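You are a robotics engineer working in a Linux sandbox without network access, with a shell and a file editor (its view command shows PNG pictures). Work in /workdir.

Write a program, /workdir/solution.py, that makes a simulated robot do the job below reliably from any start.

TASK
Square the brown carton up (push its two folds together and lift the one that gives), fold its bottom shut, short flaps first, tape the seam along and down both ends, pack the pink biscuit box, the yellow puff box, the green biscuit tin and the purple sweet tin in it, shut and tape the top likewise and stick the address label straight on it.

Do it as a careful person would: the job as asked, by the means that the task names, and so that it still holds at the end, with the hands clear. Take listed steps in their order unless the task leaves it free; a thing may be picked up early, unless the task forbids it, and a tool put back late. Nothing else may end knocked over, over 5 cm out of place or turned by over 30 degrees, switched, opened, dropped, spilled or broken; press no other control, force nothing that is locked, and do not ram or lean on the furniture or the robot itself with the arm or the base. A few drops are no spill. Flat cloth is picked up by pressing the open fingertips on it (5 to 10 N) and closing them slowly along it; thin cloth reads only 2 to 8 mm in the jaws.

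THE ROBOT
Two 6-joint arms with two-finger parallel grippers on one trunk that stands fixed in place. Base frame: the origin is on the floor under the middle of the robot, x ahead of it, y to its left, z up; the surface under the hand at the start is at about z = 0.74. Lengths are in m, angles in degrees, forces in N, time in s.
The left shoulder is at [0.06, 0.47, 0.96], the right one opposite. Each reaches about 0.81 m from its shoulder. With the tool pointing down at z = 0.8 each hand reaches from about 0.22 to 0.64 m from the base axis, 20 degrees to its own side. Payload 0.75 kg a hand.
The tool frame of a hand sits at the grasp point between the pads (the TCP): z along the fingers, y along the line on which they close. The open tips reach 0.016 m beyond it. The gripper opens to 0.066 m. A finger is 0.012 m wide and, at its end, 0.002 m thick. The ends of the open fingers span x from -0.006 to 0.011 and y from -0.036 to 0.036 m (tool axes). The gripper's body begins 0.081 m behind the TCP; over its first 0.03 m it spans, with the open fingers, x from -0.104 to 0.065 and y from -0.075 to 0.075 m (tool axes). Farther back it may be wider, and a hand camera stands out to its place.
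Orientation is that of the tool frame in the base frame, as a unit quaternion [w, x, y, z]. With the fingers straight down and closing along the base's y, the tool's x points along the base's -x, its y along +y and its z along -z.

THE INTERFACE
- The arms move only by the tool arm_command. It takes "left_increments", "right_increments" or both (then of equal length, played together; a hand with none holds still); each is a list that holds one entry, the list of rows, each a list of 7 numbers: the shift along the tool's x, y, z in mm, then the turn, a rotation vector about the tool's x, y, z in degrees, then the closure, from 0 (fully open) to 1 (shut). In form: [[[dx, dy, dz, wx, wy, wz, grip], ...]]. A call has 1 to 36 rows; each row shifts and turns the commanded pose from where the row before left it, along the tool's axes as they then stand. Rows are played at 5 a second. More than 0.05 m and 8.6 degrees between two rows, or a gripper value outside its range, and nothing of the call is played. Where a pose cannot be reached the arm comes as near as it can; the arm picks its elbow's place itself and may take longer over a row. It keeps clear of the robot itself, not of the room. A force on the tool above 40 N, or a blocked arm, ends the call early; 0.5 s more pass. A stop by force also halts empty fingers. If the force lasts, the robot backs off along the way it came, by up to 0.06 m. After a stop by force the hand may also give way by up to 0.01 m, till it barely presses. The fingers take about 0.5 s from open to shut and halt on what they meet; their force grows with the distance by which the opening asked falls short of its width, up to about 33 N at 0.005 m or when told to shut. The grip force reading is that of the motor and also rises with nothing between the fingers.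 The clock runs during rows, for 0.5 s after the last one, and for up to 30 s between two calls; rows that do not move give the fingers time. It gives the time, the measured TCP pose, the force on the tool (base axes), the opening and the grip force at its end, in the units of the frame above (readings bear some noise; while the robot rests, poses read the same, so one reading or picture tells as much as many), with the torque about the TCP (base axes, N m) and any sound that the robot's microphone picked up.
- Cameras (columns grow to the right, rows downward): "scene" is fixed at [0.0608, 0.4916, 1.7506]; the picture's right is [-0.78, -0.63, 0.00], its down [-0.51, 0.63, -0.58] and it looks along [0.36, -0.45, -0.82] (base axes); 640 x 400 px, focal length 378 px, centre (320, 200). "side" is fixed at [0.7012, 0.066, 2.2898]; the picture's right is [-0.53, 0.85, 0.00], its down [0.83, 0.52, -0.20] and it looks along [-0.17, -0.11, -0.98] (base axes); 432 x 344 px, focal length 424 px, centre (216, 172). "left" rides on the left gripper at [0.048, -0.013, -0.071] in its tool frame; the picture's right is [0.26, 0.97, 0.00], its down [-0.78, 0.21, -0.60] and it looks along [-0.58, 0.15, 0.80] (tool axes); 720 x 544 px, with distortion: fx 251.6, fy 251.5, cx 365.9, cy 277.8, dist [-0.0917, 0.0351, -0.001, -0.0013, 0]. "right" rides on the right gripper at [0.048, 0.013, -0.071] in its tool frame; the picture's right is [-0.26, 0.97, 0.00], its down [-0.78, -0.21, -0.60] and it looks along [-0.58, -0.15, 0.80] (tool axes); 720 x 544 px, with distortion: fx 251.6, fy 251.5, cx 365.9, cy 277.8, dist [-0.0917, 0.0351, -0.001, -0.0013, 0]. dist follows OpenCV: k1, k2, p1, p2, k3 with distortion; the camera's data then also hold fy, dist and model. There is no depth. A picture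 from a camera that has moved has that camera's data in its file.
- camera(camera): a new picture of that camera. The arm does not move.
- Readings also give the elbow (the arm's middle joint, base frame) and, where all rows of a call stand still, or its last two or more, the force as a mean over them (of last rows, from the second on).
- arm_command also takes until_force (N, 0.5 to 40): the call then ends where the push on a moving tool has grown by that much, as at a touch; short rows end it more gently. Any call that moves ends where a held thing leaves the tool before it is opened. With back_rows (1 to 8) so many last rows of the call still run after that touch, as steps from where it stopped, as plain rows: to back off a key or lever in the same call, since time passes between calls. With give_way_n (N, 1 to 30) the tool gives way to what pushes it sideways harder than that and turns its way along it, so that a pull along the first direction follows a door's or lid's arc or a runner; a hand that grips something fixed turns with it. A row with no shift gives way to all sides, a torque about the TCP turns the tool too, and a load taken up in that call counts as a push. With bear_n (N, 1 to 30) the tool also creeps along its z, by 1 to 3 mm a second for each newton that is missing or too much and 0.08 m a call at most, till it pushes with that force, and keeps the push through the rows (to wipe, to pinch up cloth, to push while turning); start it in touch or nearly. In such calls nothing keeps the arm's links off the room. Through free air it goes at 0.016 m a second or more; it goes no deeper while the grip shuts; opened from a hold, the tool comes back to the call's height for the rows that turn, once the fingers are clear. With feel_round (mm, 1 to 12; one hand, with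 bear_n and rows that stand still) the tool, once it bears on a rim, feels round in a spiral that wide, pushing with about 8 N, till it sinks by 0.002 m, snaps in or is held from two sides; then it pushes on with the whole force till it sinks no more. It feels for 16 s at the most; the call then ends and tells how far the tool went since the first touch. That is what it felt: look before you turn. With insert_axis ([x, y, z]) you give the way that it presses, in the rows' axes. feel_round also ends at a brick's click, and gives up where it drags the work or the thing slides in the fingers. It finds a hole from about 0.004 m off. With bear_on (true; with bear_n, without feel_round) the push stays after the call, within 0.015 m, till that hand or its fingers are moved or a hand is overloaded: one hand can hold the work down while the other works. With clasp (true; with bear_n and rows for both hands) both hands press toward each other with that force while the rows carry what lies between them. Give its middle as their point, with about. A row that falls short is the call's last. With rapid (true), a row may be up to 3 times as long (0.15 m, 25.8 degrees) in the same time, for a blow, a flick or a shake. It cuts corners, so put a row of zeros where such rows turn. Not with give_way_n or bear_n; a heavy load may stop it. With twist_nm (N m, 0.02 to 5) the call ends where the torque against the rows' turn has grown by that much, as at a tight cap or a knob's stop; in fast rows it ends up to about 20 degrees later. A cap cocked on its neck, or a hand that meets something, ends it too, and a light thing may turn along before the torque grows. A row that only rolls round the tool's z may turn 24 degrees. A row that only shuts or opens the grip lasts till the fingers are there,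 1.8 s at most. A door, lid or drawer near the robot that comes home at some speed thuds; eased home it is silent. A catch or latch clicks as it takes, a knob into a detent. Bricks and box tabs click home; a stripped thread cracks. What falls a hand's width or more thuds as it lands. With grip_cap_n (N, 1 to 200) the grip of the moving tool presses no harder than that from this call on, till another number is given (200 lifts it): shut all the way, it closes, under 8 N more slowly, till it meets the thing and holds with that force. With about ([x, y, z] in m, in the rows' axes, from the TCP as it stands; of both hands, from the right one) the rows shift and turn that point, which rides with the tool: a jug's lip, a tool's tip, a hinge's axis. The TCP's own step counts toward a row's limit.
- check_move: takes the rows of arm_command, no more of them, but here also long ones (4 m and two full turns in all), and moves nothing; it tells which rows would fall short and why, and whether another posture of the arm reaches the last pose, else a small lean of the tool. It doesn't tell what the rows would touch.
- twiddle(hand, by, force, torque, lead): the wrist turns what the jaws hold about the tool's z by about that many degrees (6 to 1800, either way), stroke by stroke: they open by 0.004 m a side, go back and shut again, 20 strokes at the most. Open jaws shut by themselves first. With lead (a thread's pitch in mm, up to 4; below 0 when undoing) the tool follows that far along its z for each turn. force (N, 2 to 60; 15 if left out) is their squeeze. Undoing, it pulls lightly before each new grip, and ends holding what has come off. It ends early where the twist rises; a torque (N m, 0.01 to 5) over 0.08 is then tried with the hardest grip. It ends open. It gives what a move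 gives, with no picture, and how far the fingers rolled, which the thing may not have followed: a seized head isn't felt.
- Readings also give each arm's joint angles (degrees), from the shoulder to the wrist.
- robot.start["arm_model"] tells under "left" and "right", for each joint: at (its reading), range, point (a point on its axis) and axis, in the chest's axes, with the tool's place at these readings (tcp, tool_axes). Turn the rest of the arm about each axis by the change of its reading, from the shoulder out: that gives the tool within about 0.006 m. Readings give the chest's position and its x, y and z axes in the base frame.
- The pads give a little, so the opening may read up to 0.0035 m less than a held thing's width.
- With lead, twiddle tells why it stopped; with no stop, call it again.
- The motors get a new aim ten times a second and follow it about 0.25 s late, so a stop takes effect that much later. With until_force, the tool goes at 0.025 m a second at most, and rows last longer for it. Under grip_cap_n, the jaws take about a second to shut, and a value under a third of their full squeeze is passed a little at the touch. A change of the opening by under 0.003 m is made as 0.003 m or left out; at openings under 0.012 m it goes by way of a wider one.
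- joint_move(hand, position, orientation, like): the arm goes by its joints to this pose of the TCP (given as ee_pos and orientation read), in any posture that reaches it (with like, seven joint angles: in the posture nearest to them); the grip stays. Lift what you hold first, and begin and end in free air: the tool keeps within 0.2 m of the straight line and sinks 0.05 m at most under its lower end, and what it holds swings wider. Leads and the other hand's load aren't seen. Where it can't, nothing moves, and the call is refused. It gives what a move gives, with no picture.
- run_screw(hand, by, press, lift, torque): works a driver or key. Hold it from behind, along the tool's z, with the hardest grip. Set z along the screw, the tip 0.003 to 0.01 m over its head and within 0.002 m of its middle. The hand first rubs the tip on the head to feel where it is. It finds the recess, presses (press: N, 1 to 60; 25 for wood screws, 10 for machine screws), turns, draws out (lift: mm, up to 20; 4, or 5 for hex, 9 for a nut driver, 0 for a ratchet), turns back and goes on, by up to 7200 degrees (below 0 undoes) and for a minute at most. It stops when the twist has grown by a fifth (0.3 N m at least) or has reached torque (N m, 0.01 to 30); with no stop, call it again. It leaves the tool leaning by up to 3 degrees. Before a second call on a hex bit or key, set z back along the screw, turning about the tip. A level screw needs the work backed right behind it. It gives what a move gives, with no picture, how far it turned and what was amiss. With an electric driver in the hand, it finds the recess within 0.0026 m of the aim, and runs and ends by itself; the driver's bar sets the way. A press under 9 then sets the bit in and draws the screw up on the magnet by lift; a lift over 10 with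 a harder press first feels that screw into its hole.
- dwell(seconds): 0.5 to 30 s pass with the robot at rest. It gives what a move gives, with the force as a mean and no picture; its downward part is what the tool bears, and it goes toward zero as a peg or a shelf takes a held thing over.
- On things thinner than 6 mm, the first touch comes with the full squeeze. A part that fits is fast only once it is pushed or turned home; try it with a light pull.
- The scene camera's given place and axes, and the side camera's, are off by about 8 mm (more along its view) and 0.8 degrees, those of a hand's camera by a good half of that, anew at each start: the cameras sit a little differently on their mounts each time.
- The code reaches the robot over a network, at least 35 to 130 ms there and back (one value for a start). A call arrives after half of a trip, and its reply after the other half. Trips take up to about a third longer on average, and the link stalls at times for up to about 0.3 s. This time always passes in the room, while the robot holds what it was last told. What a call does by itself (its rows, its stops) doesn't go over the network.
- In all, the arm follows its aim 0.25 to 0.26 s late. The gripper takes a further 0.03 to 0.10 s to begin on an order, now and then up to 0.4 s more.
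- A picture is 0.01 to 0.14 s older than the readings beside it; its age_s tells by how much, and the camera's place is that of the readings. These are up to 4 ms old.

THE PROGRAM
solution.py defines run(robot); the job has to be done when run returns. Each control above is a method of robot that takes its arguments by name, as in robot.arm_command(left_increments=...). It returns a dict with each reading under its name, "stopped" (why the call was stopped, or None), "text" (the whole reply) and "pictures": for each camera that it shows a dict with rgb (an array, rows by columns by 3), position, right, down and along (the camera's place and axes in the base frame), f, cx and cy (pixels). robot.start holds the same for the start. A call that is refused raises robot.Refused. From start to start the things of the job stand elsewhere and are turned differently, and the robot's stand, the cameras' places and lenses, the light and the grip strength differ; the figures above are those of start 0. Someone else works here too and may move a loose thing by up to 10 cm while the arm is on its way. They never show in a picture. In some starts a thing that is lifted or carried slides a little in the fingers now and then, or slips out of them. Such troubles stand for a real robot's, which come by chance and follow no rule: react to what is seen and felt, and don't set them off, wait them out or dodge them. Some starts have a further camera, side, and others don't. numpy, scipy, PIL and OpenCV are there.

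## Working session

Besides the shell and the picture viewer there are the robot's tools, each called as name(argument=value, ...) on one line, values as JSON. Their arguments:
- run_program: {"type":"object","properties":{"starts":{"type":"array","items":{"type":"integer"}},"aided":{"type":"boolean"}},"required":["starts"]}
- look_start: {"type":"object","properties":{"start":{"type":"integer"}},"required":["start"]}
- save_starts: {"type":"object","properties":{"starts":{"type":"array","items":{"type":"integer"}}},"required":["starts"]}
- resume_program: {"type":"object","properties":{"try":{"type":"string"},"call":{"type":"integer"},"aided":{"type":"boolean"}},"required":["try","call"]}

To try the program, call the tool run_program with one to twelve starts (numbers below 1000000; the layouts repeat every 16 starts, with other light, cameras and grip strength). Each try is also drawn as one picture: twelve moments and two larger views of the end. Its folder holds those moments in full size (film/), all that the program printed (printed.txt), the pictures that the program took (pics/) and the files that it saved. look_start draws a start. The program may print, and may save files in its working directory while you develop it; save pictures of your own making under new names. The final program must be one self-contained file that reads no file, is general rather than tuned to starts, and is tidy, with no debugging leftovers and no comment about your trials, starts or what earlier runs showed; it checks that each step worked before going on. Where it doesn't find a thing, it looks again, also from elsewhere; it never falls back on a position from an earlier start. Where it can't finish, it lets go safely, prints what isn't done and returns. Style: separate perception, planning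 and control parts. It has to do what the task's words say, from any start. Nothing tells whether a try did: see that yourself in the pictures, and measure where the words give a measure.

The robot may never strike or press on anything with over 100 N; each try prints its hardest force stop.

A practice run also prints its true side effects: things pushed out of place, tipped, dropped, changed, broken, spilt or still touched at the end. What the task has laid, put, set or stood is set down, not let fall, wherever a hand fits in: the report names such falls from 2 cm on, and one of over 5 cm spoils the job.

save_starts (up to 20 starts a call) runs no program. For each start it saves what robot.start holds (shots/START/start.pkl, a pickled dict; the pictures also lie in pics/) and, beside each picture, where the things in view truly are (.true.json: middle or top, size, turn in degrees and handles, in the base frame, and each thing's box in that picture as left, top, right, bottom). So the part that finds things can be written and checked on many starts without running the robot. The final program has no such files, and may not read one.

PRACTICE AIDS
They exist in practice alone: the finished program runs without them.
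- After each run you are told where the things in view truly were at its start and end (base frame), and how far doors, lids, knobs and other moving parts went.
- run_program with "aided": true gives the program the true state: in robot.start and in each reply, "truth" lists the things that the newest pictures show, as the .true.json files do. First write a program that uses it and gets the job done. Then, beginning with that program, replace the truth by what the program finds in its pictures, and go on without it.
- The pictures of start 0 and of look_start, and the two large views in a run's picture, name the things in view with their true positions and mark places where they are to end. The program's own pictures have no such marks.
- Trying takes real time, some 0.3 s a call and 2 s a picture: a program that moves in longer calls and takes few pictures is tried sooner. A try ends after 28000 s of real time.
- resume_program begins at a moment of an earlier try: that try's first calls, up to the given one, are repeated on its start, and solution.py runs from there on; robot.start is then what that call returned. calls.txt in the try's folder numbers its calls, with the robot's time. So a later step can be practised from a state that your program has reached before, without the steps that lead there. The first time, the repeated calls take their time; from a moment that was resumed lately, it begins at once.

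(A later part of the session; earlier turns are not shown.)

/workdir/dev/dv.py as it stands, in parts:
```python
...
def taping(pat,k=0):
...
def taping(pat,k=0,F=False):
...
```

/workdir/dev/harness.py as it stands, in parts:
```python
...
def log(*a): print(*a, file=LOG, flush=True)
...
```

```bash
cd /workdir/dev; cat rl; for s in 322 328 327; do echo "=== $s"; ./rl 148_start$s; done
```

```text
#!/bin/bash
cd /workdir/runs; for d in $(ls -d ${1:-$(ls -d [0-9]*/|sort|tail -1|cut -c1-3)}*/|sort -V); do echo $d; grep -E 'roller |tape [0-9]|TROUBLE|out of reach|> run_tape|Error' $d/log.txt | sed -E 's/^ +roller //; s/ +/ /g; s/ > run_tape/\n/' | cut -c1-170 | tr '\n' '|' | sed 's/| call/\ncall/g'; echo; done
=== 322
148_start322/

call 233 t=358|3,-149,58 p-46 w21.8 x-6 |4,-142,-28 p-76 w21.8 x-6 |6,-135,-30 p-76 w21.8 x-5 |12,-126,-38 p-71 w22.4 x0 R|8,-126,-35 p-71 w23.6 x-2 |8,-127,-23 p-75 w24.7 x-5 R|8,-84,46 p-59 w21.8 x-2 |8,-102,21 p-39 w21.8 x-3 |8,-95,16 p-37 w21.8 x-1 R|7,-86,16 p-31 w21.8 x-1 R|4,-42,16 p-25 w21.8 x-3 R|6,23,15 p-27 w21.8 x-2 R|5,70,15 p-23 w21.8 x-1 RR|4,93,15 p-10 w21.8 x1 R|1,131,9 p28 w21.8 x0 |1,135,-11 p33 w21.8 x0 |6,132,-11 p33 w21.8 x3 |-0,127,-36 p22 w24.0 x2 SR|-1,127,-36 p21 w25.2 x4 |-2,128,-35 p20 w25.7 x5 |1,129,-42 p15 w26.4 x9 R|4,135,-36 p-7 w26.5 x4 S|4,156,39 p-12 w25.5 x0 |5,22,78 p-28 w23.3 x1 | tape 298 ##################################################################################################.......| tape 298 ...#######| tape 301 ###############################################################################??????????????????????????| tape 301 ##########| tape 304 #################################################################################################.......?| tape 304 ...#######| tape 307 #######################################################################################################..|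 tape 307 ##########| tape 310 ###################################################################################################......| tape 310 ....######| tape 313 ##########################################################################???????????????????????????????| tape 313 ##########| TROUBLE 313 the tape does not cover the seam and both ends [('tape_seam', 1831), ('require', 1516)]| tape 329 ##################################################################################################.......| tape 329 ...#######| tape 332 #############################################################################????????????????????????????| tape 332 ##########| tape 335 #################################################################################################.......?| tape 335 ...#######| tape 338 #########################################################################################################| tape 338 ##########| tape 341 ###################################################################################################......| tape 341 ....######| tape 344 ###############################################################################?#????????????????????????| tape 344 ##########|
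call 362 t=546|-9,-146,54 p-47 w21.8 x-11 |-9,-141,-32 p-76 w21.8 x-12 |-9,-134,-32 p-77 w21.8 x-11 |-5,-125,-40 p-71 w22.4 x-7 R|-4,-126,-38 p-71 w23.6 x-8 |-9,-126,-24 p-75 w24.7 x-11 R|-9,-84,41 p-59 w21.8 x-10 |-11,-103,16 p-39 w21.8 x-13 |-9,-100,15 p-36 w21.8 x-10 R|-9,-85,15 p-31 w21.8 x-10 |-12,-41,15 p-26 w21.8 x-10 |-11,17,16 p-26 w21.8 x-9 S|-10,67,15 p-23 w21.8 x-8 R|-10,94,14 p-11 w21.8 x-7 |-13,127,9 p28 w21.8 x-7 |-13,134,-10 p32 w21.8 x-8 |-10,129,-9 p33 w21.8 x-5 |-10,129,-44 p20 w24.7 x-4 SR|-10,129,-43 p19 w26.0 x-2 |-9,128,-42 p18 w26.9 x0 |-8,129,-46 p14 w26.9 x1 |-5,135,-39 p-8 w27.2 x-4 S|-3,157,35 p-12 w25.7 x-6 |4,21,75 p-28 w23.1 x-0 | tape 427 ##################################################################################################.......| tape 427 ...#######| tape 430 ###########################################################################??????????????????????????????| tape 430 ##########| tape 433 #################################################################################################........| tape 433 ..########| tape 436 ########################################################################################################.| tape 436 ##########| tape 439 ##################################################################################################.......| tape 439 ....######| tape 442 ###############################################################################??????????????????????????| tape 442 ##########| TROUBLE 442 the tape does not cover the seam and both ends [('tape_seam', 1831), ('require', 1516)]|
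=== 328
148_start328/

call 253 t=377|3,-144,55 p-46 w21.7 x-6 |3,-141,-31 p-75 w21.7 x-8 |3,-134,-31 p-76 w21.7 x-6 |12,-126,-45 p-69 w22.6 x1 R|8,-126,-40 p-70 w23.9 x-2 |5,-126,-25 p-75 w25.3 x-5 R|6,-74,47 p-62 w21.9 x-2 |3,-104,15 p-38 w21.7 x-5 |5,-104,15 p-35 w21.9 x-2 R|3,-87,15 p-30 w21.7 x-1 |-2,-41,15 p-26 w21.7 x-5 R|3,20,15 p-26 w21.7 x-1 R|0,68,15 p-23 w21.7 x-2 RR|2,90,15 p-9 w21.9 x1 R|2,127,12 p28 w21.7 x0 |3,134,-8 p32 w21.7 x1 |5,128,-9 p33 w21.7 x3 |1,128,-48 p19 w25.1 x2 SR|-0,128,-48 p19 w27.0 x5 |2,128,-46 p17 w27.6 x7 |4,128,-49 p14 w27.6 x9 |6,134,-43 p-9 w27.6 x4 S|9,145,36 p-8 w24.5 x1 |9,10,71 p-24 w22.4 x-0 | tape 318 ###################################################################################################......| tape 318 ....######| tape 321 ################################################################################?????????????????????????| tape 321 ##########| tape 324 ##################################################################################################.......| tape 324 ....######| tape 327 ########################################################################################################.| tape 327 ##########| tape 330 ###################################################################################################......| tape 330 .....#####| tape 333 ######################################################################################################...| tape 333 ##########| TROUBLE 333 the tape does not cover the seam and both ends [('tape_seam', 1831), ('require', 1516)]| tape 349 ##################################################################################################.......| tape 349 ...#######| tape 352 ############################################################################?????????????????????????????|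 tape 352 ##########| tape 355 #################################################################################################........| tape 355 ...#######| tape 358 #######################################################################################################..| tape 358 ##########| tape 361 ###################################################################################################......| tape 361 ....######| tape 364 ######################################################################################################...| tape 364 ##########|
call 382 t=560|-1,-148,58 p-45 w21.7 x-12 |-3,-144,-30 p-75 w21.7 x-15 |-2,-136,-30 p-75 w21.7 x-14 |4,-126,-36 p-72 w22.2 x-8 R|6,-127,-35 p-71 w23.6 x-6 R|2,-127,-24 p-75 w24.5 x-10 |2,-85,44 p-59 w21.9 x-9 |0,-105,19 p-38 w21.7 x-12 |1,-98,16 p-36 w21.7 x-11 R|2,-85,16 p-31 w21.7 x-9 R|-2,-42,16 p-25 w21.7 x-10 R|-1,16,15 p-25 w21.7 x-10 RR|-3,67,15 p-22 w21.7 x-10 RR|-2,93,15 p-10 w21.9 x-5 R|-2,128,10 p28 w21.7 x-6 |-3,134,-8 p33 w21.7 x-6 |-3,131,-8 p33 w21.7 x-5 |-6,128,-42 p20 w24.7 x-6 R|-6,129,-43 p20 w26.0 x-2 |-6,129,-42 p18 w27.0 x0 |-3,127,-43 p16 w27.0 x1 |-3,133,-40 p-8 w27.0 x-1 S|3,146,39 p-8 w24.5 x-4 |8,7,76 p-24 w22.2 x1 | tape 447 #########################################################################################################| tape 447 ##########| tape 450 ##############################################################################???????????????????????????| tape 450 ##########|
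call 625 t=954|2,-146,59 p-45 w21.7 x-10 |1,-140,-29 p-75 w21.7 x-13 |-0,-134,-31 p-75 w21.7 x-13 |6,-126,-47 p-68 w22.8 x-8 RSR|5,-126,-42 p-69 w24.3 x-8 SR|6,-126,-28 p-74 w25.6 x-10 R|5,-72,49 p-62 w21.9 x-9 |1,-105,16 p-38 w21.9 x-10 |7,-98,16 p-37 w21.9 x-5 R|3,-88,15 p-30 w21.7 x-7 R|0,-41,15 p-25 w21.7 x-11 R|-4,20,16 p-25 w21.7 x-11 R|3,67,15 p-21 w21.7 x-5 RR|-3,95,15 p-10 w21.7 x-8 R|-1,129,10 p28 w21.7 x-5 |-2,131,-6 p33 w21.7 x-6 |0,129,-12 p33 w21.7 x-5 |-2,130,-49 p19 w24.9 x-2 R|-4,128,-47 p19 w26.8 x-2 R|-6,128,-45 p18 w27.4 x-1 |-2,129,-50 p15 w27.4 x2 SR|-1,137,-44 p-8 w27.4 x-5 S|6,145,35 p-8 w24.7 x-6 |14,12,74 p-24 w22.4 x2 | tape 690 #########################################################################################################| tape 690 ##########| tape 693 ###########################################################################################??????????????| tape 693 ##########|
=== 327
148_start327/

call 251 t=362|2,-140,58 p-47 w21.7 x-6 |-1,-139,-30 p-77 w21.7 x-7 |1,-134,-34 p-76 w21.7 x-6 |7,-126,-41 p-71 w22.4 x-1 R|6,-126,-40 p-71 w23.8 x-0 |2,-126,-22 p-76 w24.6 x-4 R|3,-81,41 p-60 w21.7 x-2 R|3,-102,16 p-39 w21.7 x-4 |5,-97,16 p-37 w21.7 x-1 |2,-86,15 p-31 w21.7 x-0 R|-1,-40,15 p-26 w21.7 x-2 R|3,21,15 p-26 w21.7 x-1 R|1,69,14 p-23 w21.7 x-3 RR|2,96,14 p-11 w21.7 x1 R|2,130,11 p27 w21.7 x1 |1,134,-8 p32 w21.7 x0 |4,129,-8 p33 w21.7 x2 |-2,129,-40 p21 w24.0 x2 R|-2,128,-40 p20 w25.0 x4 |-1,128,-40 p18 w25.6 x6 |-1,127,-40 p16 w25.7 x8 |2,134,-38 p-7 w26.0 x4 S|9,142,41 p-7 w23.9 x3 |8,8,77 p-23 w21.8 x1 | tape 316 #########################################################################################################| tape 316 ##########| tape 319 ##################################################################################???????????????????????|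 tape 319 ##########|
call 494 t=740|10,-145,52 p-46 w21.7 x-6 |11,-137,-34 p-76 w21.7 x-7 |11,-130,-35 p-76 w21.7 x-6 |17,-126,-54 p-67 w23.2 x-2 RSR|15,-125,-43 p-70 w24.6 x-2 SR|14,-126,-31 p-74 w25.9 x-5 R|18,-61,43 p-65 w21.7 x-1 |20,-92,17 p-41 w21.7 x1 |22,-91,17 p-40 w21.7 x6 |19,-84,17 p-32 w21.7 x5 |14,-44,17 p-26 w21.7 x-4 SR|12,13,16 p-25 w21.7 x1 RR|10,59,16 p-21 w21.7 x-0 RR|6,80,15 p-7 w22.3 x-5 R|6,119,12 p27 w21.7 x1 |4,128,-13 p30 w21.7 x-2 |8,129,-13 p31 w21.7 x1 |9,128,-61 p15 w25.4 x5 SRSR|6,130,-59 p15 w27.7 x6 R|5,128,-54 p15 w27.7 x6 |8,129,-59 p12 w27.7 x9 R|15,137,-46 p-10 w27.8 x7 S|17,138,29 p-8 w24.2 x1 |16,5,64 p-23 w21.8 x1 | tape 559 .............#####################################################################################.......| tape 559 ..........| tape 562 .................###################################################################################.....| tape 562 #######...| tape 565 .............#####################################################################################.......| tape 565 ..........| tape 568 .................###################################################################################.....| tape 568 #######...| tape 571 .............#####################################################################################.......| tape 571 ..........| tape 574 .................######################################################??????????????????????????????????| tape 574 #######...| TROUBLE 574 the tape does not cover the seam and both ends [('tape_seam', 1831), ('require', 1516)]| tape 590 ..............#####################################################################################......| tape 590 ..........| tape 593 .................###################################################################################.....|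 tape 593 ########..| tape 596 ............######################################################################################.......| tape 596 ..........| tape 599 ..................###################################################################################....| tape 599 ########..| tape 602 ..............#####################################################################################......| tape 602 ..........| tape 605 .................####################################################????????????????????????????????????| tape 605 ########..|
call 623 t=917|11,-146,62 p-46 w21.7 x-12 |8,-140,-26 p-77 w21.7 x-14 |8,-133,-27 p-77 w21.7 x-13 |15,-127,-39 p-70 w22.6 x-9 R|14,-126,-37 p-71 w23.8 x-9 |13,-128,-27 p-75 w24.7 x-11 R|15,-79,46 p-60 w21.7 x-9 |14,-99,19 p-39 w21.7 x-10 |14,-95,17 p-38 w21.7 x-7 R|11,-82,17 p-32 w21.7 x-8 R|5,-36,16 p-27 w21.7 x-11 R|10,22,17 p-26 w21.7 x-8 R|11,72,17 p-23 w21.7 x-8 RR|10,97,16 p-10 w21.7 x-6 RR|11,131,10 p27 w21.7 x-5 |9,135,-9 p32 w21.7 x-5 |10,132,-13 p32 w21.7 x-5 |9,129,-44 p21 w23.9 x-2 R|8,129,-42 p19 w25.0 x-3 |6,128,-41 p18 w25.7 x-2 |7,127,-41 p16 w25.9 x-0 |10,135,-40 p-7 w26.2 x-4 S|14,139,44 p-7 w23.8 x-5 |21,4,77 p-22 w21.8 x1 | tape 688 #########################################################################################################| tape 688 ##########| tape 691 #########################################################################################################| tape 691 ##########|
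```

```bash
cd /workdir/dev; sed -n '/^END_WALL/,/^def gripping_goods/p' b_zplan.py | sed -n '1,14p;/^def with_roller/,/^def pinching_label/p'; grep -n "def astride_seam" -A12 b_zplan.py; grep -n "def beside_seam" -A6 b_zplan.py
```

```text
END_WALL, INNER_FLOOR = HALF_LENGTH + CARD, 0.005 - 2 * HALF_HEIGHT
STOP_OPENING = 0.005
ROLLER_RADIUS, OPENING_PER_TWIST = 0.011, 0.0003
ROLLER = pose((0.140, -0.051, -0.003), np.c_[(-cosd(55), -sind(55), 0), (0, 0, 1), (cosd(145), sind(145), 0)])
GUN_GRASP = pose((-0.040, -0.018, 0.001), tool(0, 0, 180))
GUN_DROOP = pose((-0.001, 0, 0), rot_z(-1.3))       # makes up for how the gun hangs in the fingers along a seam
GUN_NOSE, GUN_HUB = np.array((0.14, -0.051, -0.029)), np.array((0.035, 0.01, 0.002))
GUN_LOAD = (0.42, at(inv(GUN_GRASP), (0.02, 0, 0)))
GUN_OUTLINE = np.vstack([block(inv(GUN_GRASP), (0.03, 0.03, 0.056), ROLLER[:3, 3]),
                         *(solid[::3] for solid in gun_shape(inv(GUN_GRASP)))])
LABEL_OUTLINE = block(np.eye(4), (0.09, 0.035, 0.105), (0.0025, 0, 0.068))
LABEL_LANE = -0.028


def with_roller(along, up, pitch, lean=0):
    """The hand's pose for a place of the gun's roller over the seam; a lean about the seam raises the wrist."""
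    return pose((0, along, up), rot_y(lean) @ rot_z(90) @ rot_y(pitch)) @ inv(ROLLER) @ GUN_GRASP


def on_end_wall(hand, height, rise, roll, swing=0.0, off=0.0):
    """Shut fingertips on an end wall, the hand rising from them at an angle and rolled about the wall's normal."""
    s = SIDE[hand]
    R = rot_z(swing) @ rot_x(s * rise) @ rot_y(roll) @ tool(-90 * s, 90)
    return touch((0, s * (END_WALL + off + 0.002), height), R, FINGERTIP)


def laying_label(along, up, turn=(0, 0, 0)):
    return touch((LABEL_LANE, along, up), rot_vec(turn) @ tool(90, 62, 90), FINGERTIP)


def on_label(along, up):
    return touch((LABEL_LANE, along, up), tool(-90, 35), (0.008, 0, 0.017))


# In the frames of the other things:

def pinching_label(along, up, tilt=55):
224:def astride_seam(up):
225-    return touch((0, 0.045, up), tool(-90, 42), (0.008, 0, 0.017))
226-
227-
228-def beside_seam(up):
229-    return touch((0.058, 0.055, up), aim_tool((-0.55, -0.35, -0.76), -X))
230-
231-
232-def with_roller(along, up, pitch, lean=0):
233-    """The hand's pose for a place of the gun's roller over the seam; a lean about the seam raises the wrist."""
234-    return pose((0, along, up), rot_y(lean) @ rot_z(90) @ rot_y(pitch)) @ inv(ROLLER) @ GUN_GRASP
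235-
236-
228:def beside_seam(up):
229-    return touch((0.058, 0.055, up), aim_tool((-0.55, -0.35, -0.76), -X))
230-
231-
232-def with_roller(along, up, pitch, lean=0):
233-    """The hand's pose for a place of the gun's roller over the seam; a lean about the seam raises the wrist."""
234-    return pose((0, along, up), rot_y(lean) @ rot_z(90) @ rot_y(pitch)) @ inv(ROLLER) @ GUN_GRASP
```

```bash
cd /workdir/dev; cat > q40.py <<'EOF'
import glob,re,sys
for d in sorted(glob.glob('/workdir/runs/[01]*/log.txt')):
    L=open(d).read()
    if 'roller ' not in L: continue
    for part in L.split('> run_tape')[1:]:
        R=[l.split('roller ')[1].split() for l in part.split('\n  > ')[0].split('\n') if l.startswith('    roller')]
        if len(R)<20: continue
        P=[tuple(map(int,r[0].split(',')))+(r[1],r[2],r[4] if len(r)>4 else '') for r in R]
        k=next((i for i,p in enumerate(P) if p[1]>112 and i>8),None)
        if k is None: continue
        print(d.split('/')[3][:3],d.split('/')[3][9:],len(R),' | '.join(f"{p[1]},{p[2]} {p[3]} {p[4][1:]} {p[5]}" for p in P[k-1:k+5]))
EOF
python3 q40.py | tail -70
```

```text
105 13 24 99,14 p-10 21.7 R | 127,9 p28 21.7 R | 129,-9 p33 21.7  | 129,-11 p33 21.7  | 128,-41 p20 24.4 R | 128,-39 p20 25.5 R
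105 13 24 98,15 p-10 21.7 RR | 126,12 p28 21.7  | 129,-3 p34 21.7  | 129,-12 p34 21.7  | 130,-39 p20 24.7 R | 130,-39 p19 26.1 
105 14 24 97,15 p-10 21.6 R | 129,9 p28 21.6 R | 131,-7 p34 21.6  | 129,-6 p35 21.6  | 129,-19 p29 22.2 R | 128,-22 p26 22.4 R
105 14 24 98,15 p-10 21.6 R | 127,11 p28 21.6  | 128,-6 p34 21.6  | 128,-8 p34 21.6  | 129,-18 p29 22.0 R | 129,-28 p24 22.4 R
105 15 24 96,15 p-10 21.8 R | 127,10 p29 21.8  | 132,-7 p34 21.8  | 130,-5 p34 21.8  | 128,-15 p30 22.2 R | 128,-19 p26 22.4 R
105 15 22 100,14 p-11 21.8 R | 130,9 p28 21.8  | 132,-5 p34 21.8  | 129,-13 p34 21.8  | 129,-31 p29 22.4 R | 129,-47 p26 23.0 R
105 24 24 97,14 p-10 21.7 RR | 129,9 p28 21.7  | 129,-5 p34 21.7  | 128,-4 p34 21.7  | 128,-22 p29 22.0 R | 128,-28 p25 22.3 
105 24 24 100,14 p-11 21.7 RR | 129,8 p27 21.7  | 130,-4 p34 21.7  | 130,-7 p34 21.7  | 128,-23 p28 22.3 R | 129,-30 p24 22.6 
105 25 24 97,14 p-11 21.8 R | 127,10 p28 21.8  | 130,-3 p34 21.8  | 129,-4 p34 21.8  | 128,-23 p26 22.9 R | 127,-22 p25 23.1 
105 25 24 100,14 p-12 21.8 RR | 126,10 p27 21.8  | 128,-4 p33 21.8  | 128,-8 p33 21.8  | 128,-26 p25 23.1 R | 129,-26 p23 23.3 
106 103 24 96,15 p-10 21.8 R | 128,13 p26 21.8  | 130,-3 p30 21.8  | 129,-3 p30 21.8  | 128,-11 p27 22.2 R | 126,-28 p23 23.0 R
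106 103 22 101,14 p-11 21.8 RR | 127,13 p25 21.8  | 128,0 p30 21.8  | 129,-22 p30 21.8  | 129,-44 p21 23.8 R | 128,-47 p21 24.2 
106 104 24 89,14 p-8 22.0 R | 125,14 p26 21.7  | 128,1 p30 21.7  | 126,1 p31 21.7  | 128,-45 p16 25.5 R | 128,-46 p17 27.6 
106 104 22 96,15 p-10 21.7 R | 126,14 p25 21.7  | 130,-1 p30 21.7  | 128,-10 p30 21.7  | 129,-52 p17 25.5 RSR | 127,-65 p18 27.6 R
106 105 24 97,15 p-10 21.6 R | 127,16 p26 21.6  | 129,2 p31 21.6  | 132,0 p30 21.6  | 128,-14 p27 22.4 R | 128,-18 p25 22.4 
106 105 22 99,15 p-11 21.6 R | 127,12 p25 21.6  | 129,-2 p30 21.6  | 129,-12 p30 21.6  | 128,-29 p26 22.7 R | 129,-40 p23 23.0 
106 106 24 99,14 p-11 21.7 RR | 128,13 p25 21.7  | 132,-1 p30 21.7  | 132,-2 p29 21.7  | 128,-21 p24 22.6 R | 128,-26 p23 23.0 
106 106 24 101,14 p-11 21.7 RR | 132,12 p25 21.7  | 135,-2 p29 21.7  | 128,-6 p30 21.7  | 130,-24 p22 23.0 R | 129,-27 p22 23.4 
106 107 24 101,15 p-10 21.8 R | 129,14 p26 21.8  | 134,1 p30 21.8  | 132,-1 p30 21.8  | 127,-1 p30 21.8 R | 129,-21 p24 22.2 R
106 107 22 100,15 p-11 21.8 RR | 129,15 p26 21.8  | 134,0 p30 21.8  | 130,-9 p31 21.8  | 129,-25 p28 21.8 R | 130,-38 p24 22.2 
106 111 24 100,14 p-12 21.8 RR | 130,12 p25 21.8  | 131,0 p29 21.8  | 128,-1 p30 21.8  | 129,-31 p18 24.6 R | 128,-37 p18 25.8 
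106 111 22 98,14 p-12 21.8 RR | 129,11 p24 21.8  | 132,-2 p28 21.8  | 129,-6 p29 21.8  | 129,-45 p17 24.8 R | 129,-62 p17 26.8 SR
106 96 24 95,15 p-9 21.8 RR | 132,11 p26 21.8  | 131,-1 p31 21.8  | 131,-2 p31 21.8  | 128,-19 p26 22.7 R | 128,-22 p24 22.7 R
106 96 22 99,15 p-10 21.8 RR | 131,12 p26 21.8  | 133,-1 p31 21.8  | 130,-7 p31 21.8  | 129,-36 p25 23.0 R | 128,-42 p24 23.4 R
106 97 24 100,14 p-12 22.0 RR | 132,12 p24 22.0  | 133,-1 p29 22.0  | 132,-2 p30 22.0  | 128,-4 p28 22.0 R | 129,-22 p22 22.3 R
106 97 24 100,14 p-12 21.6 RR | 128,14 p24 21.6  | 129,2 p29 21.6  | 129,-10 p29 21.6  | 128,-32 p20 23.8 R | 128,-35 p19 24.8 
106 98 24 97,15 p-10 21.8 R | 130,14 p26 21.8  | 134,-2 p30 21.8  | 131,0 p31 21.8  | 127,-17 p26 22.6 R | 127,-20 p25 22.6 R
106 98 22 97,15 p-10 21.8 RR | 128,11 p26 21.8  | 131,-2 p30 21.8  | 128,-5 p31 21.8  | 129,-28 p25 22.6 R | 129,-37 p24 22.9 
107 103 24 96,14 p-11 21.8 R | 131,11 p25 21.8 R | 132,-2 p30 21.8  | 130,-1 p31 21.8  | 128,-17 p26 22.6 R | 129,-24 p24 22.6 R
107 103 24 97,14 p-11 21.8 RR | 126,17 p26 21.8  | 128,2 p31 21.8  | 126,3 p31 21.8  | 126,2 p31 21.8  | 127,-36 p20 23.8 R
107 114 24 97,15 p-10 21.7 R | 130,12 p25 21.7 R | 132,-2 p31 21.7  | 131,-4 p30 21.7  | 129,-29 p20 24.3 R | 128,-36 p20 25.7 
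107 114 24 97,15 p-10 21.7 RR | 129,12 p25 21.7  | 133,-1 p31 21.7  | 129,1 p31 21.7  | 128,-33 p20 24.6 R | 129,-40 p19 26.2 R
107 115 24 96,15 p-10 21.8 R | 128,14 p26 21.8  | 132,-2 p31 21.8  | 128,0 p31 21.8  | 128,-3 p31 21.9 R | 128,-36 p20 23.6 R
107 115 24 90,15 p-9 21.8 R | 124,14 p26 21.8  | 127,1 p31 21.8  | 128,0 p30 21.8  | 128,-42 p18 24.7 R | 129,-46 p17 26.4 
107 120 24 93,15 p-10 21.8 R | 126,11 p25 21.8  | 128,-1 p31 21.8  | 128,-1 p31 21.8  | 128,-43 p18 25.2 R | 128,-42 p19 26.6 
107 120 24 98,15 p-11 21.8 R | 128,12 p25 21.8  | 129,-1 p30 21.8  | 128,-1 p31 21.8  | 130,-40 p18 24.8 R | 129,-44 p18 26.6 
107 121 24 97,14 p-12 21.8 R | 126,15 p25 21.8  | 127,3 p30 21.8  | 125,3 p31 21.8  | 89,14 p36 21.8 R | 77,14 p39 21.8 R
107 121 24 96,14 p-11 21.8  | 127,16 p25 21.8  | 129,3 p31 21.8  | 128,2 p30 21.8  | 124,5 p32 21.8  | 124,6 p33 21.8 
107 121 24 95,15 p-10 21.8 R | 131,13 p26 21.8  | 131,-1 p31 21.8  | 129,2 p31 21.8  | 85,14 p36 21.8 R | 85,14 p37 21.8 R
107 15 24 101,14 p-11 21.6 R | 130,12 p26 21.6  | 134,-1 p31 21.6  | 130,1 p31 21.6  | 127,-2 p32 21.6 R | 129,-27 p24 22.6 R
107 15 24 98,14 p-11 21.8 RR | 130,16 p26 21.8  | 132,2 p31 21.8  | 129,4 p31 21.8  | 123,7 p33 21.8  | 125,5 p33 21.8 
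107 15 24 97,14 p-11 21.8 R | 129,16 p26 21.8 R | 131,1 p31 21.8  | 127,3 p31 21.8  | 124,6 p32 21.8  | 123,7 p33 21.8 
107 15 24 100,14 p-11 21.6 R | 128,15 p25 21.6  | 129,2 p31 21.6  | 129,0 p30 21.6  | 128,1 p30 21.6  | 129,-30 p22 22.6 R
107 96 24 95,15 p-9 21.8 R | 130,12 p27 21.8  | 134,-2 p31 21.8  | 131,3 p32 21.8  | 126,2 p32 21.8 R | 129,-29 p22 22.7 R
107 96 24 93,15 p-9 21.8 R | 129,13 p26 21.8  | 133,-1 p31 21.8  | 128,2 p32 21.8  | 128,1 p31 21.8 R | 128,-27 p23 22.7 R
108 117 24 96,15 p-10 21.6 R | 131,9 p27 21.6  | 134,-6 p32 21.6  | 128,-7 p33 21.6  | 128,-35 p22 23.7 R | 128,-36 p21 24.7 
108 117 24 101,14 p-11 21.6 R | 132,11 p28 21.6  | 137,-6 p33 21.6  | 131,-10 p33 21.6  | 128,-32 p23 23.4 R | 129,-32 p22 23.9 
108 121 24 95,14 p-11 21.8 R | 130,9 p28 21.8  | 132,-9 p32 21.8  | 129,-10 p32 21.8  | 129,-32 p23 23.4 R | 128,-32 p22 23.7 
108 121 24 94,14 p-11 21.8 R | 126,11 p28 21.8  | 132,-7 p32 21.8  | 128,-8 p33 21.8  | 129,-36 p23 23.4 R | 128,-35 p21 24.0 
108 122 24 95,15 p-10 21.8 R | 129,10 p28 21.8  | 136,-8 p33 21.8  | 132,-12 p33 21.8  | 128,-16 p29 21.8 R | 128,-22 p26 21.8 R
108 122 24 98,14 p-11 21.8 R | 133,8 p28 21.8  | 136,-8 p33 21.8  | 131,-7 p33 21.8  | 128,-19 p29 21.8 R | 129,-26 p24 22.2 R
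108 123 24 99,15 p-11 21.7 R | 129,9 p27 21.7  | 134,-7 p33 21.7  | 128,-7 p33 21.7  | 128,-23 p28 22.0 R | 128,-23 p26 22.0 
108 123 24 97,15 p-11 21.7 RR | 130,9 p28 21.7  | 134,-8 p33 21.7  | 129,-6 p33 21.7  | 127,-17 p30 21.7 R | 127,-23 p26 21.7 R
108 124 24 96,15 p-11 21.7 R | 128,9 p28 21.7  | 134,-10 p32 21.7  | 131,-9 p33 21.7  | 127,-32 p24 23.2 R | 128,-32 p23 23.5 
108 125 24 100,14 p-11 21.7 R | 131,10 p28 21.7  | 135,-7 p33 21.7  | 130,-11 p33 21.7  | 128,-23 p27 22.0 R | 129,-25 p25 22.4 
108 125 24 95,14 p-10 21.7 R | 125,10 p28 21.7  | 131,-6 p33 21.7  | 129,-10 p33 21.7  | 128,-37 p23 23.6 R | 128,-36 p22 23.9 
108 126 24 93,15 p-10 21.8 R | 127,10 p28 21.8  | 133,-8 p32 21.8  | 128,-7 p33 21.8  | 127,-35 p24 22.9 R | 127,-34 p23 23.1 
108 126 24 92,15 p-10 21.8 R | 126,12 p28 21.8  | 129,-6 p33 21.8  | 128,-8 p33 21.8  | 128,-41 p22 23.8 R | 127,-40 p21 24.4 
108 15 24 95,15 p-10 21.8 R | 129,10 p28 21.8  | 136,-10 p32 21.8  | 129,-9 p33 21.6  | 128,-23 p27 22.2 R | 127,-23 p26 22.4 
108 15 24 98,14 p-11 21.8 R | 132,10 p28 21.8  | 137,-7 p33 21.8  | 131,-8 p33 21.8  | 130,-26 p26 22.6 R | 130,-26 p24 22.8 
148 322 24 93,15 p-10 21.8 R | 131,9 p28 21.8  | 135,-11 p33 21.8  | 132,-11 p33 21.8  | 127,-36 p22 24.0 SR | 127,-36 p21 25.2 
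148 322 24 94,14 p-11 21.8  | 127,9 p28 21.8  | 134,-10 p32 21.8  | 129,-9 p33 21.8  | 129,-44 p20 24.7 SR | 129,-43 p19 26.0 
148 325 24 97,14 p-11 21.7 R | 128,11 p28 21.7  | 134,-7 p33 21.7  | 130,-8 p33 21.7  | 127,-43 p19 25.1 R | 128,-42 p19 27.0 R
148 325 24 102,15 p-11 21.7 RR | 132,10 p27 21.7  | 135,-7 p32 21.7  | 130,-11 p32 21.7  | 127,-45 p19 24.7 R | 130,-45 p18 26.2 R
148 327 24 96,14 p-11 21.7 R | 130,11 p27 21.7  | 134,-8 p32 21.7  | 129,-8 p33 21.7  | 129,-40 p21 24.0 R | 128,-40 p20 25.0 
148 327 24 80,15 p-7 22.3 R | 119,12 p27 21.7  | 128,-13 p30 21.7  | 129,-13 p31 21.7  | 128,-61 p15 25.4 SRSR | 130,-59 p15 27.7 R
148 327 24 97,16 p-10 21.7 RR | 131,10 p27 21.7  | 135,-9 p32 21.7  | 132,-13 p32 21.7  | 129,-44 p21 23.9 R | 129,-42 p19 25.0 
148 328 24 90,15 p-9 21.9 R | 127,12 p28 21.7  | 134,-8 p32 21.7  | 128,-9 p33 21.7  | 128,-48 p19 25.1 SR | 128,-48 p19 27.0 
148 328 24 93,15 p-10 21.9 R | 128,10 p28 21.7  | 134,-8 p33 21.7  | 131,-8 p33 21.7  | 128,-42 p20 24.7 R | 129,-43 p20 26.0 
148 328 24 95,15 p-10 21.7 R | 129,10 p28 21.7  | 131,-6 p33 21.7  | 129,-12 p33 21.7  | 130,-49 p19 24.9 R | 128,-47 p19 26.8 R
```

```bash
cd /workdir/dev; cat > q41.py <<'EOF'
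import glob,re,sys
for d in sorted(glob.glob('/workdir/runs/[01]*/log.txt')):
    L=open(d).read()
    if 'roller ' not in L or d.split('/')[3][:3]<sys.argv[1]: continue
    for part in L.split('> run_tape')[1:]:
        R=[l.split('roller ')[1].split() for l in part.split('\n  > ')[0].split('\n') if l.startswith('    roller')]
        if len(R)<12: continue
        P=[tuple(map(int,r[0].split(',')))+(r[1],r[2],r[4] if len(r)>4 else '') for r in R]
        k=next((i for i,p in enumerate(P) if p[1]>-115 and i>3),None)
        print(d.split('/')[3][:3],d.split('/')[3][9:],'|'.join(f"{p[1]},{p[2]} {p[3]} {p[4][2:]} {p[5]}" for p in P[k-4:k+5]))
EOF
python3 q41.py 108
cat > /tmp/q.py <<'EOF'
exec(open('dv.py').read())
taping('148_start327',1,True); taping('148_start327',2,True); taping('148_start322',0,True)
EOF
python3 /tmp/q.py; grep -n "take_gun" -A4 ../runs/148_start327/log.txt | cut -c1-160
```

```text
108 117 -130,-34 p-76 1.6 |-125,-43 p-70 2.4 R|-126,-42 p-70 3.7 |-127,-25 p-75 4.2 R|-82,39 p-58 1.6 |-102,16 p-38 1.6 |-98,16 p-36 1.6 R|-87,15 p-30 1.6 R|-38,16 p-26 1.6 R
108 117 -133,-31 p-75 1.6 |-126,-40 p-70 2.4 R|-127,-39 p-71 3.7 |-126,-25 p-75 4.7 R|-80,44 p-60 1.6 |-101,18 p-38 1.6 |-93,16 p-37 1.6 R|-83,16 p-31 1.6 R|-39,16 p-26 1.6 R
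108 121 -133,-35 p-76 1.8 |-126,-36 p-73 2.1 R|-126,-36 p-73 3.0 |-126,-26 p-76 3.7 R|-91,37 p-57 1.8 |-106,15 p-38 1.8 |-105,16 p-36 1.8 R|-86,15 p-31 1.8 R|-41,15 p-26 1.8 R
108 121 -131,-33 p-76 1.8 |-126,-43 p-71 2.4 R|-127,-42 p-71 3.4 SRSR|-127,-30 p-74 4.3 R|-85,40 p-58 1.8 |-104,16 p-39 1.8 |-96,16 p-38 1.8 R|-87,15 p-31 1.8 R|-39,15 p-26 1.8 R
108 122 -136,-35 p-76 1.8 |-126,-38 p-72 1.8 R|-127,-31 p-73 2.2 R|-127,-14 p-78 2.2 R|-108,30 p-50 1.8 |-105,18 p-38 1.8 |-107,15 p-34 1.8 R|-104,15 p-28 1.8 |-44,15 p-25 1.8 RR
108 122 -135,-32 p-75 1.8 |-125,-35 p-73 1.8 R|-125,-31 p-73 2.2 R|-126,-18 p-77 2.2 |-104,32 p-51 1.8 |-106,21 p-38 1.8 |-99,15 p-36 1.8 R|-87,15 p-30 1.8 R|-43,15 p-25 1.8 R
108 123 -131,-35 p-76 1.7 |-126,-38 p-73 1.7 R|-127,-39 p-72 2.3 |-127,-24 p-76 2.6 R|-100,30 p-53 1.7 |-104,16 p-37 1.7 R|-96,16 p-36 1.7 |-88,16 p-30 1.7 |-43,15 p-25 1.7 RR
108 123 -132,-31 p-75 1.7 |-126,-35 p-72 1.7 R|-125,-30 p-73 2.3 R|-126,-15 p-77 2.6 R|-101,36 p-53 1.7 |-104,23 p-38 1.7 |-94,16 p-36 1.7 R|-83,16 p-31 1.7 R|-39,16 p-25 1.7 R
108 124 -133,-35 p-76 1.7 |-126,-37 p-72 2.0 R|-126,-38 p-72 2.9 |-126,-22 p-76 3.5 R|-92,38 p-56 1.7 |-104,17 p-39 1.7 |-103,16 p-35 1.7 R|-86,16 p-31 1.7 |-40,16 p-26 1.7 RR
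108 125 -134,-32 p-76 1.7 |-126,-35 p-73 1.7 R|-127,-35 p-72 2.4 R|-126,-18 p-78 2.8 |-98,34 p-53 1.7 R|-102,19 p-38 1.7 |-96,16 p-36 1.7 |-85,15 p-30 1.7 R|-43,15 p-25 1.7 R
108 125 -128,-34 p-76 1.7 |-124,-43 p-71 2.0 R|-124,-43 p-71 3.2 |-125,-28 p-75 3.9 R|-86,34 p-57 1.7 |-101,15 p-38 1.7 |-97,15 p-37 1.7 R|-86,15 p-31 1.7 R|-41,15 p-26 1.7 R
108 126 -135,-35 p-76 1.8 |-127,-39 p-72 1.8 R|-127,-34 p-73 2.4 R|-126,-17 p-77 2.7 |-103,34 p-53 1.8 |-101,17 p-39 1.8 |-96,17 p-37 1.8 R|-87,16 p-31 1.8 |-42,16 p-26 1.8 RR
108 126 -128,-35 p-76 1.8 |-126,-43 p-71 2.0 R|-126,-45 p-70 3.1 |-127,-30 p-74 4.0 R|-86,32 p-57 1.8 |-100,16 p-39 1.8 |-96,16 p-37 1.8 R|-87,16 p-31 1.8 |-40,16 p-26 1.8 RR
108 15 -132,-33 p-77 1.8 |-126,-39 p-73 2.0 R|-126,-35 p-73 2.4 R|-126,-20 p-78 2.6 |-104,30 p-52 1.8 |-108,16 p-38 1.8 |-106,15 p-35 1.8 R|-105,15 p-28 1.8 |-41,15 p-26 1.8 RR
108 15 -134,-35 p-76 1.8 |-125,-39 p-72 2.0 R|-126,-37 p-72 2.6 |-126,-21 p-77 3.0 R|-100,34 p-54 1.8 |-106,17 p-38 1.8 |-98,16 p-37 1.8 R|-87,15 p-31 1.8 |-38,15 p-26 1.8 RR
148 322 -135,-30 p-76 1.8 |-126,-38 p-71 2.4 R|-126,-35 p-71 3.6 |-127,-23 p-75 4.7 R|-84,46 p-59 1.8 |-102,21 p-39 1.8 |-95,16 p-37 1.8 R|-86,16 p-31 1.8 R|-42,16 p-25 1.8 R
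148 322 -134,-32 p-77 1.8 |-125,-40 p-71 2.4 R|-126,-38 p-71 3.6 |-126,-24 p-75 4.7 R|-84,41 p-59 1.8 |-103,16 p-39 1.8 |-100,15 p-36 1.8 R|-85,15 p-31 1.8 |-41,15 p-26 1.8 
148 325 -131,-32 p-76 1.7 |-125,-47 p-69 2.8 R|-127,-40 p-70 4.3 |-126,-25 p-75 5.5 R|-73,48 p-62 1.7 |-103,15 p-38 1.7 |-98,16 p-36 1.7 R|-81,16 p-31 1.7 R|-40,16 p-25 1.7 R
148 325 -131,-31 p-76 1.7 |-126,-46 p-68 3.2 R|-126,-40 p-70 4.7 SRSR|-126,-28 p-74 6.2 R|-69,51 p-63 1.7 |-102,16 p-38 1.7 |-93,17 p-37 1.7 R|-84,16 p-30 1.7 R|-38,16 p-26 1.7 R
148 327 -134,-34 p-76 1.7 |-126,-41 p-71 2.4 R|-126,-40 p-71 3.8 |-126,-22 p-76 4.6 R|-81,41 p-60 1.7 R|-102,16 p-39 1.7 |-97,16 p-37 1.7 |-86,15 p-31 1.7 R|-40,15 p-26 1.7 R
148 327 -130,-35 p-76 1.7 |-126,-54 p-67 3.2 RSR|-125,-43 p-70 4.6 SR|-126,-31 p-74 5.9 R|-61,43 p-65 1.7 |-92,17 p-41 1.7 |-91,17 p-40 1.7 |-84,17 p-32 1.7 |-44,17 p-26 1.7 SR
148 327 -133,-27 p-77 1.7 |-127,-39 p-70 2.6 R|-126,-37 p-71 3.8 |-128,-27 p-75 4.7 R|-79,46 p-60 1.7 |-99,19 p-39 1.7 |-95,17 p-38 1.7 R|-82,17 p-32 1.7 R|-36,16 p-27 1.7 R
148 328 -134,-31 p-76 1.7 |-126,-45 p-69 2.6 R|-126,-40 p-70 3.9 |-126,-25 p-75 5.3 R|-74,47 p-62 1.9 |-104,15 p-38 1.7 |-104,15 p-35 1.9 R|-87,15 p-30 1.7 |-41,15 p-26 1.7 R
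148 328 -136,-30 p-75 1.7 |-126,-36 p-72 2.2 R|-127,-35 p-71 3.6 R|-127,-24 p-75 4.5 |-85,44 p-59 1.9 |-105,19 p-38 1.7 |-98,16 p-36 1.7 R|-85,16 p-31 1.7 R|-42,16 p-25 1.7 R
148 328 -134,-31 p-75 1.7 |-126,-47 p-68 2.8 RSR|-126,-42 p-69 4.3 SR|-126,-28 p-74 5.6 R|-72,49 p-62 1.9 |-105,16 p-38 1.9 |-98,16 p-37 1.9 R|-88,15 p-30 1.7 R|-41,15 p-25 1.7 R
148_start327 500 -6,-134,-33 e-1,-5 p-76 w21.7 F5,-3,-9 | 502 -2,-115,-35 e10,-9 p-74 w23.2 rip, snap, rip F3,-8,-9 | 504 -2,-107,-11 e9,-14 p-81 w24.6 snap, rip F-1,-3,-4 | 506 -5,-105,15 e7,-19 p-89 w25.9 rip F1,-6,-9 | 508 -1,-70,56 e9,-1 p-64 w21.7 F5,-3,-7 | 510 1,-95,32 e12,8 p-40 w21.7 F5,-2,-2 | 512 6,-97,31 e9,19 p-38 w21.7 F0,-2,10 | 514 5,-87,32 e8,19 p-31 w21.7 F2,-2,10 | 516 -4,-43,32 e7,10 p-25 w21.7 snap, rip F4,-1,5 | 521 1,16,31 e6,9 p-24 w21.7 rip, rip F0,-2,9 | 523 0,64,31 e4,9 p-21 w21.7 rip, rip F-1,-3,10 | 525 -5,96,26 e2,4 p-10 w22.3 rip F-2,-2,6 | 527 1,134,22 e2,-4 p29 w21.7 F-5,-2,-2 | 529 -2,143,-2 e4,-9 p32 w21.7 F-4,-3,-2 | 531 1,143,-2 e10,-6 p33 w21.7 F0,2,-2 | 533 5,112,-13 e-12,-14 p31 w25.4 snap, rip, snap, rip F6,7,-8 | 535 6,102,4 e-4,-27 p36 w27.7 rip F5,8,-9 | 537 6,101,8 e-1,-20 p36 w27.7 F5,9,-7 | 539 9,98,2 e-1,-16 p33 w27.7 rip F4,10,-8 | 541 7,85,-2 e-1,-7 p11 w27.8 snap F5,8,-6 | 543 1,116,59 e3,-9 p3 w24.2 F3,2,-6 | 546 1,2,85 e2,-5 p-21 w21.8 F5,2,-7
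148_start327 629 -13,-133,-33 e-1,-5 p-76 w21.7 F4,-3,-9 | 631 -9,-118,-33 e7,-7 p-74 w22.6 rip F4,-8,-9 | 633 -9,-108,-17 e11,-14 p-80 w23.8 F-4,-1,-2 | 635 -11,-106,5 e9,-20 p-87 w24.7 rip F0,-5,-10 | 637 -9,-80,47 e10,-2 p-61 w21.7 F5,-3,-8 | 639 -10,-100,20 e7,-5 p-39 w21.7 F6,-2,-8 | 641 -7,-98,18 e7,5 p-37 w21.7 rip F1,-3,5 | 643 -8,-85,18 e10,6 p-31 w21.7 rip F3,-3,4 | 645 -11,-38,18 e12,0 p-26 w21.7 rip F5,-1,1 | 650 -8,19,18 e9,0 p-25 w21.7 rip F-3,-1,7 | 652 -8,70,18 e10,0 p-22 w21.7 rip, rip F-4,-3,6 | 654 -6,99,17 e5,-1 p-11 w21.7 rip, rip F-3,-2,5 | 656 -5,133,14 e1,-6 p28 w21.7 F-4,-4,-3 | 658 -5,138,-4 e0,-6 p33 w21.7 F-5,-4,-2 | 660 -5,135,-7 e2,-7 p33 w21.7 F5,5,-7 | 662 -2,113,-14 e-12,-13 p32 w23.9 rip F5,8,-8 | 664 -3,106,-3 e-7,-18 p34 w25.0 F4,8,-8 | 666 -2,101,3 e-5,-16 p34 w25.7 F4,8,-8 | 668 0,99,2 e-2,-15 p33 w25.9 F4,10,-8 | 670 -4,88,-10 e2,-15 p11 w26.2 snap F6,8,-10 | 672 -5,114,61 e2,-7 p3 w23.8 F3,1,-8 | 675 1,0,85 e0,-5 p-21 w21.8 F6,2,-6
148_start322 239 -5,-133,-33 e0,-5 p-76 w21.8 F5,-6,-9 | 241 0,-116,-33 e8,-7 p-74 w22.4 rip F4,-10,-7 | 243 -2,-108,-18 e13,-13 p-80 w23.6 F-5,1,-2 | 245 -5,-105,7 e11,-15 p-87 w24.7 rip F-4,0,-3 | 247 -2,-81,49 e10,2 p-61 w21.8 F5,-5,-6 | 249 -3,-101,22 e7,-3 p-39 w21.8 F6,-4,-6 | 251 -1,-96,16 e9,4 p-36 w21.8 rip F6,-4,1 | 253 -1,-85,16 e10,4 p-30 w21.8 rip F4,-3,2 | 255 -3,-40,16 e10,0 p-25 w21.8 rip F4,-2,2 | 260 -2,21,16 e11,0 p-26 w21.8 rip F4,-2,3 | 262 -1,69,17 e9,0 p-22 w21.8 rip, rip F3,-2,4 | 264 1,96,15 e2,-2 p-10 w21.8 rip F-4,-2,5 | 266 0,132,11 e0,-6 p28 w21.8 F-5,-4,-3 | 268 0,137,-9 e-1,-8 p33 w21.8 F-5,-2,-3 | 270 3,133,-7 e1,-7 p34 w21.8 F5,4,-7 | 272 2,112,-11 e-13,-10 p32 w24.0 snap, rip F6,7,-6 | 274 4,106,-1 e-7,-14 p34 w25.2 F7,7,-7 | 276 5,102,3 e-4,-16 p34 w25.7 F4,7,-6 | 278 9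,96,3 e-5,-12 p33 w26.4 rip F6,8,-5 | 280 4,85,-6 e-2,-11 p11 w26.5 snap F5,8,-7 | 282 0,115,60 e2,-8 p3 w25.5 F1,1,-7 | 285 1,0,85 e0,-5 p-21 w23.3 F-3,0,-6
37:  > take_gun  call 239 t=334
38-    thing 242 tape gun (array([ 0.367, -0.396,  0.769]), 7, [0, 1]) true [0.361, -0.394, 0.769] yaw 8.0 tilt 0
39-    thing 246 tape gun (array([ 0.364, -0.395,  0.769]), 7, [0, 1]) true [0.361, -0.394, 0.769] yaw 8.0 tilt 0
40-  > run_tape  call 251 t=362
41-    roller 2,-140,58 p-47 w21.7 x-6 
--
127:  > take_gun  call 482 t=712
128-    thing 485 tape gun (array([ 0.372, -0.397,  0.769]), 6, [0, 1]) true [0.366, -0.395, 0.769] yaw 7.0 tilt 0
129-    thing 489 tape gun (array([ 0.369, -0.396,  0.769]), 6, [0, 1]) true [0.366, -0.395, 0.769] yaw 7.0 tilt 0
130-  > run_tape  call 494 t=740
131-    roller 10,-145,52 p-46 w21.7 x-6 
--
205:  > take_gun  call 611 t=889
206-    thing 614 tape gun (array([ 0.389, -0.398,  0.769]), 5, [0, 1]) true [0.384, -0.395, 0.769] yaw 5.0 tilt 0
207-    thing 618 tape gun (array([ 0.386, -0.397,  0.769]), 4, [0, 1]) true [0.384, -0.395, 0.769] yaw 5.0 tilt 0
208-  > run_tape  call 623 t=917
209-    roller 11,-146,62 p-46 w21.7 x-12 
```

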